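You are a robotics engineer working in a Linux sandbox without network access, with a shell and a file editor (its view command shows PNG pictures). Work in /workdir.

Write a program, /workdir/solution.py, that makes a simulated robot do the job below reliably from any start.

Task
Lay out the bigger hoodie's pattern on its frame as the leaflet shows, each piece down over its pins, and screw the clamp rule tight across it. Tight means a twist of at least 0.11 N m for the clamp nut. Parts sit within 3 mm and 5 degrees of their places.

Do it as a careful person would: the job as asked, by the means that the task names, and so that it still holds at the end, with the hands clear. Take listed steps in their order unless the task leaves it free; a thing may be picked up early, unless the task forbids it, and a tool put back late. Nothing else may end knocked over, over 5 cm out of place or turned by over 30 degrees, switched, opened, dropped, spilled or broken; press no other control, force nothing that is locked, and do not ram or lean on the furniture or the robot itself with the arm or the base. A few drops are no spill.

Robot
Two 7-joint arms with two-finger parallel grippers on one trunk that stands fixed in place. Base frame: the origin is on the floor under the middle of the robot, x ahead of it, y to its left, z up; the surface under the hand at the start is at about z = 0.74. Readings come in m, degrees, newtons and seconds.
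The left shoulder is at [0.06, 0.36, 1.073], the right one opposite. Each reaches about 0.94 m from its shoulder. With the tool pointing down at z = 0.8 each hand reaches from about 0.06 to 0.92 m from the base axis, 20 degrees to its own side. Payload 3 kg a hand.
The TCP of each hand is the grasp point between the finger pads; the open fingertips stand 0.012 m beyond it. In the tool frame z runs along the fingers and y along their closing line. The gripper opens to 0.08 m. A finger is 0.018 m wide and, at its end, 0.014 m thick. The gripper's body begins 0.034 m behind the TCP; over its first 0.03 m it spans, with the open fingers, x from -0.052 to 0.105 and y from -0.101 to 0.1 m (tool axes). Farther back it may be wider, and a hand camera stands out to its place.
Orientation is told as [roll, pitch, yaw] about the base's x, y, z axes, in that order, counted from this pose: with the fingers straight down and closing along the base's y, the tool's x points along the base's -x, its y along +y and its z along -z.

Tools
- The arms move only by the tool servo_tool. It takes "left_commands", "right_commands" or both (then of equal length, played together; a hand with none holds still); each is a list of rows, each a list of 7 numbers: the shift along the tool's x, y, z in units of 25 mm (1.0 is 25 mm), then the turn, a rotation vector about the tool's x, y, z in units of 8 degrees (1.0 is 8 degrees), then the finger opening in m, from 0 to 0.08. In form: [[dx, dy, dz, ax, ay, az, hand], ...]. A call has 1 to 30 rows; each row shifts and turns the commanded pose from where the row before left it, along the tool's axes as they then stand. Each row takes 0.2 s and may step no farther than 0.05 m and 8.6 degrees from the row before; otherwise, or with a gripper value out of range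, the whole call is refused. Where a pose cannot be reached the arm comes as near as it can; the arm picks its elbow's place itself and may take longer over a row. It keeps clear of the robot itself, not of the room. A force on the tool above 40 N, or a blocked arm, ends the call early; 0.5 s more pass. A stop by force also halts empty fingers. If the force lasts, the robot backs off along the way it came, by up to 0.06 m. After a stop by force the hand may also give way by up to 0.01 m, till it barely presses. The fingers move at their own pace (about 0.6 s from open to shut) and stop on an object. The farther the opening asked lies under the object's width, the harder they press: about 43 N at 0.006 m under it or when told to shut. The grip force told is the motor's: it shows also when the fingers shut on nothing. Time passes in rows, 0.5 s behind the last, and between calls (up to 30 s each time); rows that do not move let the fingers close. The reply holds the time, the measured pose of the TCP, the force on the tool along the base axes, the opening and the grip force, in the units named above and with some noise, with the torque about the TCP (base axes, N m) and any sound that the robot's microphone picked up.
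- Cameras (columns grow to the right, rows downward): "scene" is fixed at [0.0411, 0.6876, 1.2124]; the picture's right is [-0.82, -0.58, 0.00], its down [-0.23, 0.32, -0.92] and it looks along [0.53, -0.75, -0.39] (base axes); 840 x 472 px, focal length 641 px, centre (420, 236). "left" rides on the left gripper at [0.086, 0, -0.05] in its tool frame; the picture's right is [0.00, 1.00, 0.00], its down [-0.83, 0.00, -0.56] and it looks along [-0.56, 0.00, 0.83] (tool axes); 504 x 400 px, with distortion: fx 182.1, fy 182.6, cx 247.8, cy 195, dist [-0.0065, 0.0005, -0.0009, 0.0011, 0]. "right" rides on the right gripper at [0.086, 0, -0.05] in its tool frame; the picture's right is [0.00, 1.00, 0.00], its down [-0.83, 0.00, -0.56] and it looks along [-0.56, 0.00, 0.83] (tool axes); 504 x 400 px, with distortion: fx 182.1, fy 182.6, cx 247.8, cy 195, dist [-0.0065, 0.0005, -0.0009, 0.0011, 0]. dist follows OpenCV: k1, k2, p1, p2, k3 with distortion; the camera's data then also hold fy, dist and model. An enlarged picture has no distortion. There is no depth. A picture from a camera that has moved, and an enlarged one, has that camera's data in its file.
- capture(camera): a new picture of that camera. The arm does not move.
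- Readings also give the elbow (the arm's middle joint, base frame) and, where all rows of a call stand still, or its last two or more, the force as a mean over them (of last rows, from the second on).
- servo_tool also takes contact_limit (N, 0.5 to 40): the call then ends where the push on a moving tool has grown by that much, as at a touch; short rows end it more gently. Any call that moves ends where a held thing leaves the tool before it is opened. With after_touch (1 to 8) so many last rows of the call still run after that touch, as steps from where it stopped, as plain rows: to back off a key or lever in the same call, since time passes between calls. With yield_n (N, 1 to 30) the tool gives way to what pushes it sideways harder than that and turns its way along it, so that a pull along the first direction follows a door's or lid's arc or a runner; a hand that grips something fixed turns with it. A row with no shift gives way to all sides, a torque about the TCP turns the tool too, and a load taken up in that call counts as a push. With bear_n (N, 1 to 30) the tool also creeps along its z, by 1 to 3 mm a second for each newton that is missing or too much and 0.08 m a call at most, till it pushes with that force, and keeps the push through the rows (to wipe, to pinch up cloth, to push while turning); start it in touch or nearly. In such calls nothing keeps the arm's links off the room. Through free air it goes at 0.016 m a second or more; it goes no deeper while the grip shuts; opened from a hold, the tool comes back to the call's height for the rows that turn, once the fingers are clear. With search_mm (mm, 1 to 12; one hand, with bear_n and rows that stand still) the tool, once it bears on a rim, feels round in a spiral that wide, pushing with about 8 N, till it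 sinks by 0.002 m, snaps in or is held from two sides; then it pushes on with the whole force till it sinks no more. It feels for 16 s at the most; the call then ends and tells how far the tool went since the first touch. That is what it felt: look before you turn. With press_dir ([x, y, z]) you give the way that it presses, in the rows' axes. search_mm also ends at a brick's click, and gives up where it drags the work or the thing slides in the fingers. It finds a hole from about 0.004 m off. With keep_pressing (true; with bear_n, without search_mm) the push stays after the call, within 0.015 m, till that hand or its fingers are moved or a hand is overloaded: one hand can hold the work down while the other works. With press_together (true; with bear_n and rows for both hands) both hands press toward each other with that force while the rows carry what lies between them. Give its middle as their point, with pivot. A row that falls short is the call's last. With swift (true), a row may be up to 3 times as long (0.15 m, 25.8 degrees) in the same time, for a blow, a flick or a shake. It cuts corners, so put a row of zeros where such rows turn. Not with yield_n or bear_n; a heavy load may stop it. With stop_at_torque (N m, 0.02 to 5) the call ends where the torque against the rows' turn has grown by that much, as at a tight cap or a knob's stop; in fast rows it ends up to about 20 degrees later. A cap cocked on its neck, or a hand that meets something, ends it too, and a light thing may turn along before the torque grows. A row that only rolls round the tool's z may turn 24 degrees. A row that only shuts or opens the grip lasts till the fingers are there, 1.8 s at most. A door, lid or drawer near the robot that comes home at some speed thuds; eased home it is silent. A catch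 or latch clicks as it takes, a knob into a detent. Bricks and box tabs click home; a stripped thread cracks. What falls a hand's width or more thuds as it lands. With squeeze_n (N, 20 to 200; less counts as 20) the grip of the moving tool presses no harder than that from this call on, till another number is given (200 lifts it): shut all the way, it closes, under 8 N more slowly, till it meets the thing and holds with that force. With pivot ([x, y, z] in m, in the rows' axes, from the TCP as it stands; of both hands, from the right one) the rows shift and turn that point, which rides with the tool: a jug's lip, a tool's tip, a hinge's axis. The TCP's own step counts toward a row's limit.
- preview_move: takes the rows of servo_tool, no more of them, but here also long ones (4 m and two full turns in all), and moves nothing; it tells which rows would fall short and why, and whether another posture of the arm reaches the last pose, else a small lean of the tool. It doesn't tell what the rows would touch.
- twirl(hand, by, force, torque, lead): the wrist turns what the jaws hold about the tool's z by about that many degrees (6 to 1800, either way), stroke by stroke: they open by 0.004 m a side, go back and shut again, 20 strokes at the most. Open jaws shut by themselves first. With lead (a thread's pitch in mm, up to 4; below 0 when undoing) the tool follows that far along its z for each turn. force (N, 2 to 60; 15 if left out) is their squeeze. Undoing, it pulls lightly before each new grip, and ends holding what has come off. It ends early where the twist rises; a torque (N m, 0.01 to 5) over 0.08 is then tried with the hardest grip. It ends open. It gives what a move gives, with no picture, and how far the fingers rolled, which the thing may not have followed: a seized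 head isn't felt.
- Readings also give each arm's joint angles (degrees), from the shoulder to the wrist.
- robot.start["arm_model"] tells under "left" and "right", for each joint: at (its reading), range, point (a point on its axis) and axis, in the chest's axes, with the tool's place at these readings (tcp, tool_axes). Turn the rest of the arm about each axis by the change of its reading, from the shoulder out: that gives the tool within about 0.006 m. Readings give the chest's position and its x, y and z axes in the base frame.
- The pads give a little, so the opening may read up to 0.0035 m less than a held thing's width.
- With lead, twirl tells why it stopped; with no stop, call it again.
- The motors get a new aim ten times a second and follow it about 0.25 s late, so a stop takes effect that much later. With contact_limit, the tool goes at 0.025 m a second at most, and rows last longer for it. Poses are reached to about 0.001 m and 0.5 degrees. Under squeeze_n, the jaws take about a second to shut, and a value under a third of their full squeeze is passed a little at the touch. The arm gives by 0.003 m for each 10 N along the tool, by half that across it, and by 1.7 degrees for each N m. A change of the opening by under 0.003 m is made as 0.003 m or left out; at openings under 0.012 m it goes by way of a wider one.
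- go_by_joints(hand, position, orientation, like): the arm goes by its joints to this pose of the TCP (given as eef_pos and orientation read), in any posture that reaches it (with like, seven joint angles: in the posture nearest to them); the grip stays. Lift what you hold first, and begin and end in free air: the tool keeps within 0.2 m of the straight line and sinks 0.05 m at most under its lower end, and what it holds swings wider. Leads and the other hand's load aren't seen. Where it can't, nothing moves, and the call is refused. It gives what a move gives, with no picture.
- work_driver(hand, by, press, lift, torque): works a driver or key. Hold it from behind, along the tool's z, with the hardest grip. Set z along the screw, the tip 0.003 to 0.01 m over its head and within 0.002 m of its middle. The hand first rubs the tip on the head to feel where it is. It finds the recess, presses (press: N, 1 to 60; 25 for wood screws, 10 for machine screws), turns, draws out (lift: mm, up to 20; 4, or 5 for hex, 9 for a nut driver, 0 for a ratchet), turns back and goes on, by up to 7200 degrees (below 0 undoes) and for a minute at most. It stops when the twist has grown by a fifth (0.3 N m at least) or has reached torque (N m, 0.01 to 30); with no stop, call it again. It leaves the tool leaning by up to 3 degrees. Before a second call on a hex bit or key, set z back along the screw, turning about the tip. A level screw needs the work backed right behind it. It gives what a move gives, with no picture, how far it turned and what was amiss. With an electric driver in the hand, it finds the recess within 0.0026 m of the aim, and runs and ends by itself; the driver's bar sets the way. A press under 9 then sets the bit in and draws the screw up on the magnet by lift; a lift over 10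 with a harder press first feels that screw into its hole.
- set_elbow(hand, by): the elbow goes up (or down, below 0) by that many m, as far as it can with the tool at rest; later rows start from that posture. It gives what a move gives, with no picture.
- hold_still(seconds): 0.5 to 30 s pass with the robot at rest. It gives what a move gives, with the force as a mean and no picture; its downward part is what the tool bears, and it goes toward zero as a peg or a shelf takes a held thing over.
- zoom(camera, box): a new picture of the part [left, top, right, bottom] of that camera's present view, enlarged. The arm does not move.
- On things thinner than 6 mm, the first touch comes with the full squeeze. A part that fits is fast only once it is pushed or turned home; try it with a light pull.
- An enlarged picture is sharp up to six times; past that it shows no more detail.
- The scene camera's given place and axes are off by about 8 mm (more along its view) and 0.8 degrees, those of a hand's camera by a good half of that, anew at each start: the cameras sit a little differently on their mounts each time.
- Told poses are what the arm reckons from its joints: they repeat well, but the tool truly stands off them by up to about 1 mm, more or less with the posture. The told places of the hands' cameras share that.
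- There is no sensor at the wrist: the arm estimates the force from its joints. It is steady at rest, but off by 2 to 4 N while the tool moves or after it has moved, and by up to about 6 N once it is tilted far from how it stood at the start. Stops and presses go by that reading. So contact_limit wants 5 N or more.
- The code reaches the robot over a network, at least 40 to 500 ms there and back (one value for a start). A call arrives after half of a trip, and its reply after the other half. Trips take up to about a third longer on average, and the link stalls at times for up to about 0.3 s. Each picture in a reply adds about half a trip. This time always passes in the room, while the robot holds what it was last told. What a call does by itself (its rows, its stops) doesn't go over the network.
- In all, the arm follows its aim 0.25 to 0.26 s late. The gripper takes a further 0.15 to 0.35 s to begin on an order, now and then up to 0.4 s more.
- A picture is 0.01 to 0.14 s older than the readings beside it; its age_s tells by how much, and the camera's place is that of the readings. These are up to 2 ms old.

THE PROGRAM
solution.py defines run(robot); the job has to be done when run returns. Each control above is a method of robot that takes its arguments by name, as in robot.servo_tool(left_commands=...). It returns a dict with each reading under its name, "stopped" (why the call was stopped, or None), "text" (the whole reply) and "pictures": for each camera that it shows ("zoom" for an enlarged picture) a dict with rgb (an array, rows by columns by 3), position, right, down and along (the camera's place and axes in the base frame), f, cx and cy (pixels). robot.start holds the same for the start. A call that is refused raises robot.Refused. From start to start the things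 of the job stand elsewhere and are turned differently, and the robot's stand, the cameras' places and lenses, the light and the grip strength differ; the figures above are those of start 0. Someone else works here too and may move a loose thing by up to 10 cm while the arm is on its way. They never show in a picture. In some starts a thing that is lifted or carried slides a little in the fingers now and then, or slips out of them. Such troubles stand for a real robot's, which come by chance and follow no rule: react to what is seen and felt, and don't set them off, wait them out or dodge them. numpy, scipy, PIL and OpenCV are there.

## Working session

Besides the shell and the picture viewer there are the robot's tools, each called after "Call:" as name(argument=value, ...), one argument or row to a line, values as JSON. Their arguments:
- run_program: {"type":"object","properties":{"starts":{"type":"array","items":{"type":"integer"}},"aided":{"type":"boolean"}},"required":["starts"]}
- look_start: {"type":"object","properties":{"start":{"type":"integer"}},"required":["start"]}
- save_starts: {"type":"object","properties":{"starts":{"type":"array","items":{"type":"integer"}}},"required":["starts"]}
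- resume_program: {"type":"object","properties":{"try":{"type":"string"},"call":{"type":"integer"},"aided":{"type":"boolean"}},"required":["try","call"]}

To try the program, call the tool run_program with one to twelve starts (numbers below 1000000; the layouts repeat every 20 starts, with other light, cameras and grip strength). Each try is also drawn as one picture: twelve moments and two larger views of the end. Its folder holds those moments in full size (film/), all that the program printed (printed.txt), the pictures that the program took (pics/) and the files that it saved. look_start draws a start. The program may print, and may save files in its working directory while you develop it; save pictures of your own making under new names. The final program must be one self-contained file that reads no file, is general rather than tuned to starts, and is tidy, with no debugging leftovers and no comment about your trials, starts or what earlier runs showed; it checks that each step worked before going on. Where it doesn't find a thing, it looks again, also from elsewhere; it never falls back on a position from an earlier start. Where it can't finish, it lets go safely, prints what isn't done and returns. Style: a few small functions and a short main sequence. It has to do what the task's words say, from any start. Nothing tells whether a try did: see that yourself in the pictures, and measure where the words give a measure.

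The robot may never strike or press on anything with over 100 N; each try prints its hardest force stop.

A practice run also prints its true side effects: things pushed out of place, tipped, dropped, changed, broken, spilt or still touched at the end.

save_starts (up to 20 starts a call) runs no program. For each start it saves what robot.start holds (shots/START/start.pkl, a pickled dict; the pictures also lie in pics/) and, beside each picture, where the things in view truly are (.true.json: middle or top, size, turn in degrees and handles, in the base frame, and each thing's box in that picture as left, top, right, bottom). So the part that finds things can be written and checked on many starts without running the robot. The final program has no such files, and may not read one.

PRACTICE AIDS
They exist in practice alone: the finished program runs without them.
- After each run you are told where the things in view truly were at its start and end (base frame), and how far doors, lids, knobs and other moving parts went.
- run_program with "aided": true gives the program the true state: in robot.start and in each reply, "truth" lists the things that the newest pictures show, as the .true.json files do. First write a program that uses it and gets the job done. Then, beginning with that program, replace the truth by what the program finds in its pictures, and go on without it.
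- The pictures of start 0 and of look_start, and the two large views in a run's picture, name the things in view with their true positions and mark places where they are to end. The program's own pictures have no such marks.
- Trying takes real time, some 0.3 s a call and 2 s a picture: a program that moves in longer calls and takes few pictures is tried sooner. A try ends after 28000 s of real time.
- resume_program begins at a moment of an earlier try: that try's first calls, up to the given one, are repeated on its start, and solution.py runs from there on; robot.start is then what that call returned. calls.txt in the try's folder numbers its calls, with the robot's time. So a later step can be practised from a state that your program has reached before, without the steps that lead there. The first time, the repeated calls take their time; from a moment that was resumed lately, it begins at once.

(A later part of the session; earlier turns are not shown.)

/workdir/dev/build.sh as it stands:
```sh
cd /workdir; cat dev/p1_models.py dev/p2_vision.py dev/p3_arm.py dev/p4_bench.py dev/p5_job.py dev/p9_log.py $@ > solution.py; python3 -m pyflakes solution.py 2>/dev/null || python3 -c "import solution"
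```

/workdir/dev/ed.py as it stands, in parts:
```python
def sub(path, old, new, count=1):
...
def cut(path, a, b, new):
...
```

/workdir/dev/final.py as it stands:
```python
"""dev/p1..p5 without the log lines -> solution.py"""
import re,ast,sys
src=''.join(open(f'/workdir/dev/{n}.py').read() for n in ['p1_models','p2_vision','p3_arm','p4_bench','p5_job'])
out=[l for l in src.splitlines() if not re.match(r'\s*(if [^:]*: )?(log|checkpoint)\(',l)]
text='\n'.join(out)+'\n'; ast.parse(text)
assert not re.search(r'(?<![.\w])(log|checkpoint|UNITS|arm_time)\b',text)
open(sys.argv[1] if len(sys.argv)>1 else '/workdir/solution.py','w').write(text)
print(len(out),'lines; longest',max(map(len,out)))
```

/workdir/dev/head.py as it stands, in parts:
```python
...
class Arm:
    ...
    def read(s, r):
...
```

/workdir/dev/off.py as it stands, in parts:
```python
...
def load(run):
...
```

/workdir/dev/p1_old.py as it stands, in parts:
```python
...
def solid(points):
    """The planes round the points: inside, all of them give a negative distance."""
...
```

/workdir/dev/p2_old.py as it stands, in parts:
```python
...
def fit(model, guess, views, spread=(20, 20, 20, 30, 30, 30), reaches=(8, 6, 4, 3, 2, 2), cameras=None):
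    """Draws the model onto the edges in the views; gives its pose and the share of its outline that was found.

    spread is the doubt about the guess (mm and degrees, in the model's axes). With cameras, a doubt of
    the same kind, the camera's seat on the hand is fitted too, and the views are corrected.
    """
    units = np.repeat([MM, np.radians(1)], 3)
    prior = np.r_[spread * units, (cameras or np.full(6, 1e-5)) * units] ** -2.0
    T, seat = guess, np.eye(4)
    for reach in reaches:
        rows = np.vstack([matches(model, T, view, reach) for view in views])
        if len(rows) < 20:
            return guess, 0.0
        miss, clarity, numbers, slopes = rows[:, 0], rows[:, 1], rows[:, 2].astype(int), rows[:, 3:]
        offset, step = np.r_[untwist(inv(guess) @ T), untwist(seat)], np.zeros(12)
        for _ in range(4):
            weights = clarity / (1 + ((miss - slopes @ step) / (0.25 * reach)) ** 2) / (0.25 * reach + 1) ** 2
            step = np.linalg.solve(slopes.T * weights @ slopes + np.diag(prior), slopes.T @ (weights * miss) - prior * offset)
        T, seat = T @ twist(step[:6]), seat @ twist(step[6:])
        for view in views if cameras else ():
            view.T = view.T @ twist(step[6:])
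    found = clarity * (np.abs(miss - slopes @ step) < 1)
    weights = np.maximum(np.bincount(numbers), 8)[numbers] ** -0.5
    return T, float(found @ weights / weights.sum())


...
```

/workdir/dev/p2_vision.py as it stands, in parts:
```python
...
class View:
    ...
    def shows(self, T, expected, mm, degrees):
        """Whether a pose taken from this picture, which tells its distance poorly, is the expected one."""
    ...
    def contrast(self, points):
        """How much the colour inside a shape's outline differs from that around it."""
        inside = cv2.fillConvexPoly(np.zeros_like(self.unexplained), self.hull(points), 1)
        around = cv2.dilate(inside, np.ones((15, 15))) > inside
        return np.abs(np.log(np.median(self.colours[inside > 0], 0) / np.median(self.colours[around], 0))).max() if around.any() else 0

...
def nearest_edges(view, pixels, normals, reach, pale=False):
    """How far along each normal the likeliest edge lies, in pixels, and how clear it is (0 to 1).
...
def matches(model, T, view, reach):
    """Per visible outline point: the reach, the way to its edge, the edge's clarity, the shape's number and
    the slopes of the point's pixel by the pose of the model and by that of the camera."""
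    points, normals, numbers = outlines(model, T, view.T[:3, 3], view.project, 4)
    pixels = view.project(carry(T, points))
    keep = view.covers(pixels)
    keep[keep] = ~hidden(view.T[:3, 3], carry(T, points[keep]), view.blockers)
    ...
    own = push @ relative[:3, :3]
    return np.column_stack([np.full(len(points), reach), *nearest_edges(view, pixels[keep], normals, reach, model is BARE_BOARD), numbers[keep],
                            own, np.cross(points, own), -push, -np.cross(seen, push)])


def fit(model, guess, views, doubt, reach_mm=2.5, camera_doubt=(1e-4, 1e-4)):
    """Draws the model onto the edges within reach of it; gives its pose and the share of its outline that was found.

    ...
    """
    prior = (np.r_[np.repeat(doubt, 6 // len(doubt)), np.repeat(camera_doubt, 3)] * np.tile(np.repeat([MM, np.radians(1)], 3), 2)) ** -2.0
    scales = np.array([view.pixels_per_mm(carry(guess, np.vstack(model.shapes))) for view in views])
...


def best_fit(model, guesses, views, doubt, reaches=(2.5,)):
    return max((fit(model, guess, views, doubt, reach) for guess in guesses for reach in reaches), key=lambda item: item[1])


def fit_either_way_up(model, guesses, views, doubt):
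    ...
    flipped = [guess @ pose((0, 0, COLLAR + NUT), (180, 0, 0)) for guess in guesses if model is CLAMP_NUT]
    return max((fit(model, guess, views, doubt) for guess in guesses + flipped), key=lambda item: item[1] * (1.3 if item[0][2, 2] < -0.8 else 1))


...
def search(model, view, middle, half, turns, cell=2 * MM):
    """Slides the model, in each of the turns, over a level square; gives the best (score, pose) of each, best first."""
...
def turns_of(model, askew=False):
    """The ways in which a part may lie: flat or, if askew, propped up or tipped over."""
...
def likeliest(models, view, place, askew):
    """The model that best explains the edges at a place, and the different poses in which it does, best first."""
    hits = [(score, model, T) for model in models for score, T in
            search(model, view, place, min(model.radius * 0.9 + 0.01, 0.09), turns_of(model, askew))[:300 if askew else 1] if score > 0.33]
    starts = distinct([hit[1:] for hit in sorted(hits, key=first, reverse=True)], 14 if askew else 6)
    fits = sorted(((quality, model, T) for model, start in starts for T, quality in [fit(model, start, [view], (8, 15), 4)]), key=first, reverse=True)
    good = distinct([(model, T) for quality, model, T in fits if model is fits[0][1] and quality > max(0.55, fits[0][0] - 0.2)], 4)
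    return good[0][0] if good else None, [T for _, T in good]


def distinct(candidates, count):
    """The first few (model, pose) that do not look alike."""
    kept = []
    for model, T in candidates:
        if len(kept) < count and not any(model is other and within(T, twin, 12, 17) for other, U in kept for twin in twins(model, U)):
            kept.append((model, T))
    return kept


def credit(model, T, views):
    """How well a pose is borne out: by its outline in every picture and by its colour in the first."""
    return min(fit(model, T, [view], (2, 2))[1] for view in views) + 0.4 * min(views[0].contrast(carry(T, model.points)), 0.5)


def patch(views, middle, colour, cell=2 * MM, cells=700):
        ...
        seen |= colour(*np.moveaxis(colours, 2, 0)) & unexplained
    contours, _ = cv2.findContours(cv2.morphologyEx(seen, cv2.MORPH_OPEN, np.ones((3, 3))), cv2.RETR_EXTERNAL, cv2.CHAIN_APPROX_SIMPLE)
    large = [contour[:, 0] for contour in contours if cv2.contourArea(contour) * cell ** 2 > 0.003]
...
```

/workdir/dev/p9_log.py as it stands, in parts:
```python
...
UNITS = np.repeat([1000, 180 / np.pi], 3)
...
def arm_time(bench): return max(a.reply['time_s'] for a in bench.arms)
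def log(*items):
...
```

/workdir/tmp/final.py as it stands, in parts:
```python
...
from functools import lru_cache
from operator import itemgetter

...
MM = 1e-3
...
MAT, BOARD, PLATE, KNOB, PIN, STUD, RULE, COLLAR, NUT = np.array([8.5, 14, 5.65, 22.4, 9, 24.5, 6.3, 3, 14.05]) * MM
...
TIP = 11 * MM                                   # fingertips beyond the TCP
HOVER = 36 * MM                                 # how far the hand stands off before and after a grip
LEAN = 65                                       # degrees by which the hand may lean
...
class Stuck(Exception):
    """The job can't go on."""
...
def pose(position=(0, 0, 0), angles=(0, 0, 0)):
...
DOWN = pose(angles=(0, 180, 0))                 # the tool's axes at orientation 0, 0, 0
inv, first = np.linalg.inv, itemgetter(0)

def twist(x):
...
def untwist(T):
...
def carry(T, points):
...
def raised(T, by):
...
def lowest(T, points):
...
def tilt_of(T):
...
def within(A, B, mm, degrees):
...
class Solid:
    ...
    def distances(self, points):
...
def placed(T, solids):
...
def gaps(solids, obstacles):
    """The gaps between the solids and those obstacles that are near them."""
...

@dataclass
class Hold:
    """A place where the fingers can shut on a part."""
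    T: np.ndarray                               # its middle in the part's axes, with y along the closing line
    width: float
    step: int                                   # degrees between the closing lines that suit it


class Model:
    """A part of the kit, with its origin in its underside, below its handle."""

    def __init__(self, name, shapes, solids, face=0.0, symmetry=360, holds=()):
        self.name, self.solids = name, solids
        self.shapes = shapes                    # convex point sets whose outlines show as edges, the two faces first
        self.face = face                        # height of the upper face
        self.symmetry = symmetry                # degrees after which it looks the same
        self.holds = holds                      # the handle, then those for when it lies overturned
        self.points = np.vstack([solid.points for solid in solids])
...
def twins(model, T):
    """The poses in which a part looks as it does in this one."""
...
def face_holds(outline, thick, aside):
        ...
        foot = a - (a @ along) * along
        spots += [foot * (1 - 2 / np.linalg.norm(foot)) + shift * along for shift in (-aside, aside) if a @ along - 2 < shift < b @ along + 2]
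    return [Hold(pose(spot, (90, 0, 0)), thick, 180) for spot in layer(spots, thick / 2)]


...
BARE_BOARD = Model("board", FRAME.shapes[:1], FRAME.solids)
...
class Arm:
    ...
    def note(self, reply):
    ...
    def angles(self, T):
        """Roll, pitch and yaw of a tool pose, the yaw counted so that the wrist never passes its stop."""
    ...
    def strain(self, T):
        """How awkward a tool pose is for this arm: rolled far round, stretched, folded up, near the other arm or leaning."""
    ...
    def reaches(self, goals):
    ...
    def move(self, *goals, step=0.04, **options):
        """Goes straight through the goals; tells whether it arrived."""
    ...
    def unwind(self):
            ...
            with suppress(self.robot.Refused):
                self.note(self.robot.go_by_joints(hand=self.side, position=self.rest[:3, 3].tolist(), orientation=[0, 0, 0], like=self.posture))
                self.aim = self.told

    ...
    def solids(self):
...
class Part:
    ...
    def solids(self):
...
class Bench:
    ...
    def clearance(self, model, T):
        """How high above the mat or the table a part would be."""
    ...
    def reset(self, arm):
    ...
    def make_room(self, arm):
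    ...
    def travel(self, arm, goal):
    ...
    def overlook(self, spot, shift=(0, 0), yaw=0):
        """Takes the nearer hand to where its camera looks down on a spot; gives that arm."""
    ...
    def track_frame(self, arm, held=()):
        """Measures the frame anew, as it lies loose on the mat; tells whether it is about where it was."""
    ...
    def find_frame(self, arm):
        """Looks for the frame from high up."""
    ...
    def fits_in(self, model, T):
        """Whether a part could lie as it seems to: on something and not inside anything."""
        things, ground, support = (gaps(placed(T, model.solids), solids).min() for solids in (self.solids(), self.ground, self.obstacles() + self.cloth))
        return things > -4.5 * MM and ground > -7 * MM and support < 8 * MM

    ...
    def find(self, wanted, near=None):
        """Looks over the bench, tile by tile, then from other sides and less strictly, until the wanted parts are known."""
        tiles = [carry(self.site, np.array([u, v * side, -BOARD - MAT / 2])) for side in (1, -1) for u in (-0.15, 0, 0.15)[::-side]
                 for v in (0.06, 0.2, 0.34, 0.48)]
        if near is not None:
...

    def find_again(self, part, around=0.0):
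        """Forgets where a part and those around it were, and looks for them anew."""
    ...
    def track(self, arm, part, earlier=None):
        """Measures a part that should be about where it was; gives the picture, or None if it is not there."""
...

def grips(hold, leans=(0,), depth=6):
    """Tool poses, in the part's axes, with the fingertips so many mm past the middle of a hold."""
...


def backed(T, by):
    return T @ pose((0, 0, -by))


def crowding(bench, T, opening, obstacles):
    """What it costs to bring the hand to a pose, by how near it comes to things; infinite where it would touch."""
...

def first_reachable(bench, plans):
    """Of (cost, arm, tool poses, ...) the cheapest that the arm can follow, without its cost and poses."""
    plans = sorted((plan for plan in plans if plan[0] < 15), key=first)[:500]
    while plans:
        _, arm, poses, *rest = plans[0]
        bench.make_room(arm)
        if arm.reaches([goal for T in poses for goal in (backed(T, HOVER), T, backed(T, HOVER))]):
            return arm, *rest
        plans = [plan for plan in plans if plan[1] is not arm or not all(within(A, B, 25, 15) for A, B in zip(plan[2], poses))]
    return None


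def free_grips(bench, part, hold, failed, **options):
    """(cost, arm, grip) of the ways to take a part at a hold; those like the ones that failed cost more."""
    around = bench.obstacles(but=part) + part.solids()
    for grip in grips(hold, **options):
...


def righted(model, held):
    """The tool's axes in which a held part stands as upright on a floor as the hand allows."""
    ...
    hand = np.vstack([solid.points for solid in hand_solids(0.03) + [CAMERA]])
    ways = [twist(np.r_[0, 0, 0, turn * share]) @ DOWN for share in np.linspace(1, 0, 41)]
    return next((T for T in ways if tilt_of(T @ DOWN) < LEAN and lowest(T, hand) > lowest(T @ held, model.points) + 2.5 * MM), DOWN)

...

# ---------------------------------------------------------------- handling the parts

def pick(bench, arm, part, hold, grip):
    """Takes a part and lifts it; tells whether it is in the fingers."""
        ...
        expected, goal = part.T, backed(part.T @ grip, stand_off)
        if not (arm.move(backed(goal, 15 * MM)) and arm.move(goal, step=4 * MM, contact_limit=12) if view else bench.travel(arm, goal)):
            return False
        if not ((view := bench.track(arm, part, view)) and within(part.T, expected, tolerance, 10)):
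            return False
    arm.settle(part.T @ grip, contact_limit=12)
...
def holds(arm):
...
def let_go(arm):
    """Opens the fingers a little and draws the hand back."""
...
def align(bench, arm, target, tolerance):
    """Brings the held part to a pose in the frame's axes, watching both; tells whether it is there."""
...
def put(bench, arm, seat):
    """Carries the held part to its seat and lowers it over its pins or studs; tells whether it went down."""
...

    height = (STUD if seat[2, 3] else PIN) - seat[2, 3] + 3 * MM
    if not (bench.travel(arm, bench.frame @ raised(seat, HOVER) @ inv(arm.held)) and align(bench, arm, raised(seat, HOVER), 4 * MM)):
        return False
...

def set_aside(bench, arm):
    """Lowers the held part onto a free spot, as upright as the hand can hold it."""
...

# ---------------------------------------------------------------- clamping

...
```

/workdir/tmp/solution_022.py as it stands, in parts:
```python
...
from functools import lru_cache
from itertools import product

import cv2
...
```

```bash
cd /workdir/dev && cat > e33.py <<'E'
from ed import *
sub('p1_models.py','inv, first = np.linalg.inv, itemgetter(0)','inv, first, second = np.linalg.inv, itemgetter(0), itemgetter(1)')
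sub('p1_models.py','''        spots += [foot * (1 - 2 / np.linalg.norm(foot)) + shift * along for shift in (-aside, aside) if a @ along - 2 < shift < b @ along + 2]''',
'''        inside = foot * (1 - 2 / np.linalg.norm(foot))
        spots += [inside + shift * along for shift in (-aside, aside) if a @ along - 2 < shift < b @ along + 2]''')
sub('p2_vision.py','''        around = cv2.dilate(inside, np.ones((15, 15))) > inside
        return np.abs(np.log(np.median(self.colours[inside > 0], 0) / np.median(self.colours[around], 0))).max() if around.any() else 0''',
'''        inner, outer = self.colours[inside > 0], self.colours[cv2.dilate(inside, np.ones((15, 15))) > inside]
        return np.abs(np.log(np.median(inner, 0) / np.median(outer, 0))).max() if len(outer) else 0''')
sub('p2_vision.py','''    return np.column_stack([np.full(len(points), reach), *nearest_edges(view, pixels[keep], normals, reach, model is BARE_BOARD), numbers[keep],
                            own, np.cross(points, own), -push, -np.cross(seen, push)])''',
'''    miss, clarity = nearest_edges(view, pixels[keep], normals, reach, pale=model is BARE_BOARD)
    return np.column_stack([np.full(len(points), reach), miss, clarity, numbers[keep],
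                            own, np.cross(points, own), -push, -np.cross(seen, push)])''')
sub('p2_vision.py','''    prior = (np.r_[np.repeat(doubt, 6 // len(doubt)), np.repeat(camera_doubt, 3)] * np.tile(np.repeat([MM, np.radians(1)], 3), 2)) ** -2.0''',
'''    units = np.repeat([MM, np.radians(1)], 3)
    prior = np.r_[np.repeat(doubt, 6 // len(doubt)) * units, np.repeat(camera_doubt, 3) * units] ** -2.0''')
sub('p2_vision.py','for reach in reaches), key=lambda item: item[1])','for reach in reaches), key=second)')
sub('p2_vision.py','''    return max((fit(model, guess, views, doubt) for guess in guesses + flipped), key=lambda item: item[1] * (1.3 if item[0][2, 2] < -0.8 else 1))''',
'''    fits = [fit(model, guess, views, doubt) for guess in guesses + flipped]
    return fits[np.argmax([quality * (1.3 if T[2, 2] < -0.8 else 1) for T, quality in fits])]''')
cut('p2_vision.py','    hits = [(score, model, T)','def credit','''    hits = [(score, model, T) for model in models
            for score, T in search(model, view, place, min(model.radius * 0.9 + 0.01, 0.09), turns_of(model, askew))
            [:300 if askew else 1] if score > 0.33]
    fits = [(quality, model, T) for model, start in distinct(hits, 14 if askew else 6)
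            for T, quality in [fit(model, start, [view], (8, 15), 4)] if quality > 0.55]
    best, winner, _ = max(fits, key=first, default=(0, None, None))
    good = [(quality, model, T) for quality, model, T in fits if model is winner and quality > best - 0.2]
    return winner, [T for _, T in distinct(good, 4)]


def distinct(candidates, count):
    """Of (score, model, pose), the best few models and poses that do not look alike."""
    kept = []
    for _, model, T in sorted(candidates, key=first, reverse=True):
        if len(kept) < count and not any(within(T, twin, 12, 17) for other, U in kept if other is model for twin in twins(model, U)):
            kept.append((model, T))
    return kept


''')
sub('p2_vision.py','''    hits = [(score, model, T) for model in models
            for score, T in search(model, view, place, min(model.radius * 0.9 + 0.01, 0.09), turns_of(model, askew))
            [:300 if askew else 1] if score > 0.33]
''','''    hits = []
    for model in models:
        found = search(model, view, place, min(model.radius * 0.9 + 0.01, 0.09), turns_of(model, askew))
        hits += [(score, model, T) for score, T in found[:300 if askew else 1] if score > 0.33]
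''')
sub('p2_vision.py','''        if len(kept) < count and not any(within(T, twin, 12, 17) for other, U in kept if other is model for twin in twins(model, U)):''',
'''        alike = (within(T, twin, 12, 17) for other, U in kept if other is model for twin in twins(model, U))
        if len(kept) < count and not any(alike):''')
sub('p2_vision.py','''    contours, _ = cv2.findContours(cv2.morphologyEx(seen, cv2.MORPH_OPEN, np.ones((3, 3))), cv2.RETR_EXTERNAL, cv2.CHAIN_APPROX_SIMPLE)''',
'''    seen = cv2.morphologyEx(seen, cv2.MORPH_OPEN, np.ones((3, 3)))
    contours, _ = cv2.findContours(seen, cv2.RETR_EXTERNAL, cv2.CHAIN_APPROX_SIMPLE)''')
sub('p3_arm.py','''                self.note(self.robot.go_by_joints(hand=self.side, position=self.rest[:3, 3].tolist(), orientation=[0, 0, 0], like=self.posture))''',
'''                place = self.rest[:3, 3].tolist()
                self.note(self.robot.go_by_joints(hand=self.side, position=place, orientation=[0, 0, 0], like=self.posture))''')
sub('p4_bench.py','''        things, ground, support = (gaps(placed(T, model.solids), solids).min() for solids in (self.solids(), self.ground, self.obstacles() + self.cloth))''',
'''        own = placed(T, model.solids)
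        things, ground, support = (gaps(own, solids).min() for solids in (self.solids(), self.ground, self.obstacles() + self.cloth))''')
sub('p4_bench.py','''        things, ground, support = (gaps(own, solids).min() for solids in (self.solids(), self.ground, self.obstacles() + self.cloth))
        return things > -4.5 * MM and ground > -7 * MM and support < 8 * MM''',
'''        things, ground, support = (gaps(own, solids) for solids in (self.solids(), self.ground, self.obstacles() + self.cloth))
        return things.min() > -4.5 * MM and ground.min() > -7 * MM and support.min() < 8 * MM''')
sub('p4_bench.py','''        tiles = [carry(self.site, np.array([u, v * side, -BOARD - MAT / 2])) for side in (1, -1) for u in (-0.15, 0, 0.15)[::-side]
                 for v in (0.06, 0.2, 0.34, 0.48)]''','''        tiles = [carry(self.site, np.array([u, v * side, -BOARD - MAT / 2]))
                 for side in (1, -1) for u in (-0.15, 0, 0.15)[::-side] for v in (0.06, 0.2, 0.34, 0.48)]''')

cut('p5_job.py','def grips(','def backed','''@dataclass
class Plan:
    cost: float
    arm: Arm
    poses: list                                 # of the tool, where it takes the part or lets it go
    hold: Hold = None
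    grip: np.ndarray = None                     # the tool's pose in the part's axes
    seating: np.ndarray = None                  # the part's pose on the frame; None if it is only to be set aside


def grips(hold, leans=(0,), depth=6):
    """Tool poses, in the part's axes, with the fingertips so many mm past the middle of a hold."""
    tool = pose((0, 0, TIP - depth * MM)) @ DOWN
    return [hold.T @ pose(angles=(0, lean, yaw)) @ tool for lean in leans for yaw in range(0, 360, hold.step)]


''')
cut('p5_job.py','def first_reachable','def free_grips','''def first_reachable(bench, plans):
    """The cheapest plan that its arm can follow, or None."""
    plans = sorted((plan for plan in plans if plan.cost < 15), key=lambda plan: plan.cost)[:500]
    while plans:
        best = plans[0]
        bench.make_room(best.arm)
        if best.arm.reaches([goal for T in best.poses for goal in (backed(T, HOVER), T, backed(T, HOVER))]):
            log('  plan', best.cost, best.arm.side, [best.arm.angles(T) for T in best.poses])
            return best
        plans = [plan for plan in plans
                 if plan.arm is not best.arm or not all(within(A, B, 25, 15) for A, B in zip(plan.poses, best.poses))]
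    return None


''')
cut('p5_job.py','''    ways = [twist(np.r_[0, 0, 0, turn * share])''','# ---------------------------------------------------------------- handling','''    for share in np.linspace(1, 0, 41):
        T = twist(np.r_[0, 0, 0, turn * share]) @ DOWN
        if tilt_of(T @ DOWN) < LEAN and lowest(T, hand) > lowest(T @ held, model.points) + 2.5 * MM:
            break
    return T


def plan_laying(bench, part, seat, failed):
    """How to take a part by its handle straight to its seat, or None."""
    hold, others, plans = part.model.holds[0], bench.obstacles(but=part), []
    for cost, arm, grip in free_grips(bench, part, hold, failed):
        for seating in twins(part.model, seat):
            goal = bench.frame @ seating @ grip
            total = cost + crowding(bench, goal, hold.width + 6 * MM, others) + arm.strain(goal)
            plans.append(Plan(total, arm, [part.T @ grip, goal], hold, grip, seating))
    return first_reachable(bench, plans)


def plan_shifting(bench, part, failed):
    """How to take a part that is hemmed in or overturned, so as to right it in a better place, or None."""
    plans = []
    for hold, depth in product(part.model.holds, (6, 4, 2)):
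        for cost, arm, grip in free_grips(bench, part, hold, failed, leans=range(-170, 181, 10), depth=depth):
            askew = tilt_of(righted(part.model, inv(grip)) @ inv(grip))
            total = cost + (askew / 35) ** 2 + tilt_of(grip @ DOWN) / 200 + (6 - depth) / 4
            plans.append(Plan(total, arm, [part.T @ grip], hold, grip))
    return first_reachable(bench, plans)


''')
sub('p1_models.py','from operator import','from itertools import product\nfrom operator import')
sub('p5_job.py','''        if not (arm.move(backed(goal, 15 * MM)) and arm.move(goal, step=4 * MM, contact_limit=12) if view else bench.travel(arm, goal)):
            return False
        if not ((view := bench.track(arm, part, view)) and within(part.T, expected, tolerance, 10)):
            return False''','''        if view is None:
            there = bench.travel(arm, goal)
        else:
            there = arm.move(backed(goal, 15 * MM)) and arm.move(goal, step=4 * MM, contact_limit=12)
        if not (there and (view := bench.track(arm, part, view)) and within(part.T, expected, tolerance, 10)):
            return False''')
sub('p5_job.py','''    height = (STUD if seat[2, 3] else PIN) - seat[2, 3] + 3 * MM
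    if not (bench.travel(arm, bench.frame @ raised(seat, HOVER) @ inv(arm.held)) and align(bench, arm, raised(seat, HOVER), 4 * MM)):''',
'''    hover, height = raised(seat, HOVER), (STUD if seat[2, 3] else PIN) - seat[2, 3] + 3 * MM
    if not (bench.travel(arm, bench.frame @ hover @ inv(arm.held)) and align(bench, arm, hover, 4 * MM)):''')
cut('p5_job.py','def set_aside','# ---------------------------------------------------------------- clamping','''def free_spots(bench, things, near):
    """The roomiest spots on the mat or the table; of those with room enough, the ones near a place."""
    grid = product(np.arange(-0.17, 0.07, 0.02), np.arange(-0.42, 0.43, 0.02), [-BOARD])
    spots = carry(bench.site, np.array(list(grid)))
    room = np.min([solid.distances(spots + (0, 0, 3 * MM)).max(1) for solid in things], axis=0)
    return spots[np.argsort(np.linalg.norm(spots - near, axis=1) / 20 - np.minimum(room, 0.07))[:60]]


def set_aside(bench, arm):
    """Lowers the held part onto a free spot, as upright as the hand can hold it."""
    model, obstacles, things = arm.load.model, bench.obstacles(but=arm.load), bench.solids(but=arm.load) + bench.cloth
    upright, plans = righted(model, arm.held) @ pose(-arm.held[:3, 3]) @ arm.held, []
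    for spot, yaw in product(free_spots(bench, things, arm.T[:3, 3]), range(0, 360, 45)):
        T = pose(spot, (0, 0, yaw)) @ upright
        floors = bench.floors(carry(T, model.shapes[1] * 1.3))
        T = raised(T, floors.max() - lowest(T, model.points))
        goal = T @ inv(arm.held)
        if gaps(placed(T, model.solids), things).min() > 4 * MM:
            cost = crowding(bench, goal, arm.span + 6 * MM, obstacles) + arm.strain(goal) + np.ptp(floors) / (4 * MM)
            plans.append(Plan(cost, arm, [goal]))
    if plan := first_reachable(bench, plans):
        bench.travel(arm, raised(plan.poses[0], 8 * MM))
    arm.move(raised(arm.aim, -bench.clearance(model, arm.T @ arm.held) - MM), step=1.5 * MM, contact_limit=7)


def carry_out(bench, part, plan):
    """Moves a part as planned and looks at it; tells whether it was seen, and whether it lies on its seat."""
    arm = plan.arm
    down = pick(bench, arm, part, plan.hold, plan.grip) and plan.seating is not None and put(bench, arm, plan.seating)
    if not down and holds(arm):
        set_aside(bench, arm)
    let_go(arm)
    view = bench.track(arm, part)
    if tilt_of(arm.T @ DOWN) > 20:
        bench.reset(arm)
    if not (down and bench.track_frame(arm, part.solids()) or bench.track_frame(bench.overlook(bench.frame[:3, 3]))):
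        bench.find_frame(arm)
    if down: log('  lies', untwist(inv(bench.frame @ plan.seating) @ part.T) * UNITS)
    seen = view is not None
    return seen, seen and down and view.shows(part.T, bench.frame @ plan.seating, 2, 8 if part.model is CLAMP_NUT else 3)


def lay(bench, model, seat):
    """Lays the nearest part of a kind on its seat, trying other grips and looking for it anew until it lies there."""
    failed = []
    for attempt in range(14):
        parts = [part for part in bench.loose if part.model is model]
        part = min(parts, key=lambda part: np.linalg.norm((part.T - bench.frame @ seat)[:3, 3]))
        log(model.name, arm_time(bench))
        plan = plan_laying(bench, part, seat, failed) or plan_shifting(bench, part, failed)
        if plan is None:
            bench.find_again(part, 0.1)
            for arm in bench.arms:
                bench.reset(arm)
            continue
        failed.append((plan.arm, plan.poses[0]))
        seen, seated = carry_out(bench, part, plan)
        if seated:
            bench.loose.remove(part)
            bench.laid.append(Part(model, plan.seating))
            return
        if not seen or attempt > 1:
            bench.find_again(part, 0.1 * (attempt > 1))
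    raise Stuck(f"the {model.name} is not laid")


''')
E
cp p5_job.py p5_v2.py; python3 e33.py && python3 final.py /workdir/tmp/final.py && awk 'length>130 {print FNR": "$0}' /workdir/tmp/final.py; cd ..; sh dev/build.sh; cat > dev/lint.py <<'E'
import ast,sys,builtins,collections
t=ast.parse(open(sys.argv[1]).read())
loads=collections.Counter(n.id for n in ast.walk(t) if isinstance(n,ast.Name) and isinstance(n.ctx,ast.Load))
attrs=collections.Counter(n.attr for n in ast.walk(t) if isinstance(n,ast.Attribute) and isinstance(n.ctx,ast.Load))
stores={n.id for n in ast.walk(t) if isinstance(n,ast.Name) and isinstance(n.ctx,ast.Store)}|{n.name for n in ast.walk(t) if isinstance(n,(ast.FunctionDef,ast.ClassDef,ast.ExceptHandler))}|{n.arg for n in ast.walk(t) if isinstance(n,ast.arg)}|{(a.asname or a.name) for n in ast.walk(t) if isinstance(n,(ast.Import,ast.ImportFrom)) for a in n.names}
print('undefined',[n for n in loads if n not in stores and not hasattr(builtins,n)])
print('unused',[n for n in stores if n and not loads[n] and not attrs[n]])
print('unused attrs',{n.attr for n in ast.walk(t) if isinstance(n,ast.Attribute) and isinstance(n.ctx,ast.Store) and not attrs[n.attr]})
for f in ast.walk(t):
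    if isinstance(f,ast.FunctionDef):
        l={n.id for n in ast.walk(f) if isinstance(n,ast.Name) and isinstance(n.ctx,ast.Load)}
        s={n.id for n in ast.walk(f) if isinstance(n,ast.Name) and isinstance(n.ctx,ast.Store)}|{n.arg for n in ast.walk(f) if isinstance(n,ast.arg)}
        if s-l-{'_','self'}: print(f.name,s-l-{'_','self'})
        if f.end_lineno-f.lineno>26: print('long',f.name,f.end_lineno-f.lineno)
E
python3 dev/lint.py tmp/final.py
```

```text
1204 lines; longest 130
undefined []
unused ['_', '__init__', 'run']
unused attrs set()
```

```bash
cd /workdir && sh dev/build.sh && cp solution.py tmp/solution_033.py; grep -c "DROP" solution.py
```

```text
0
```

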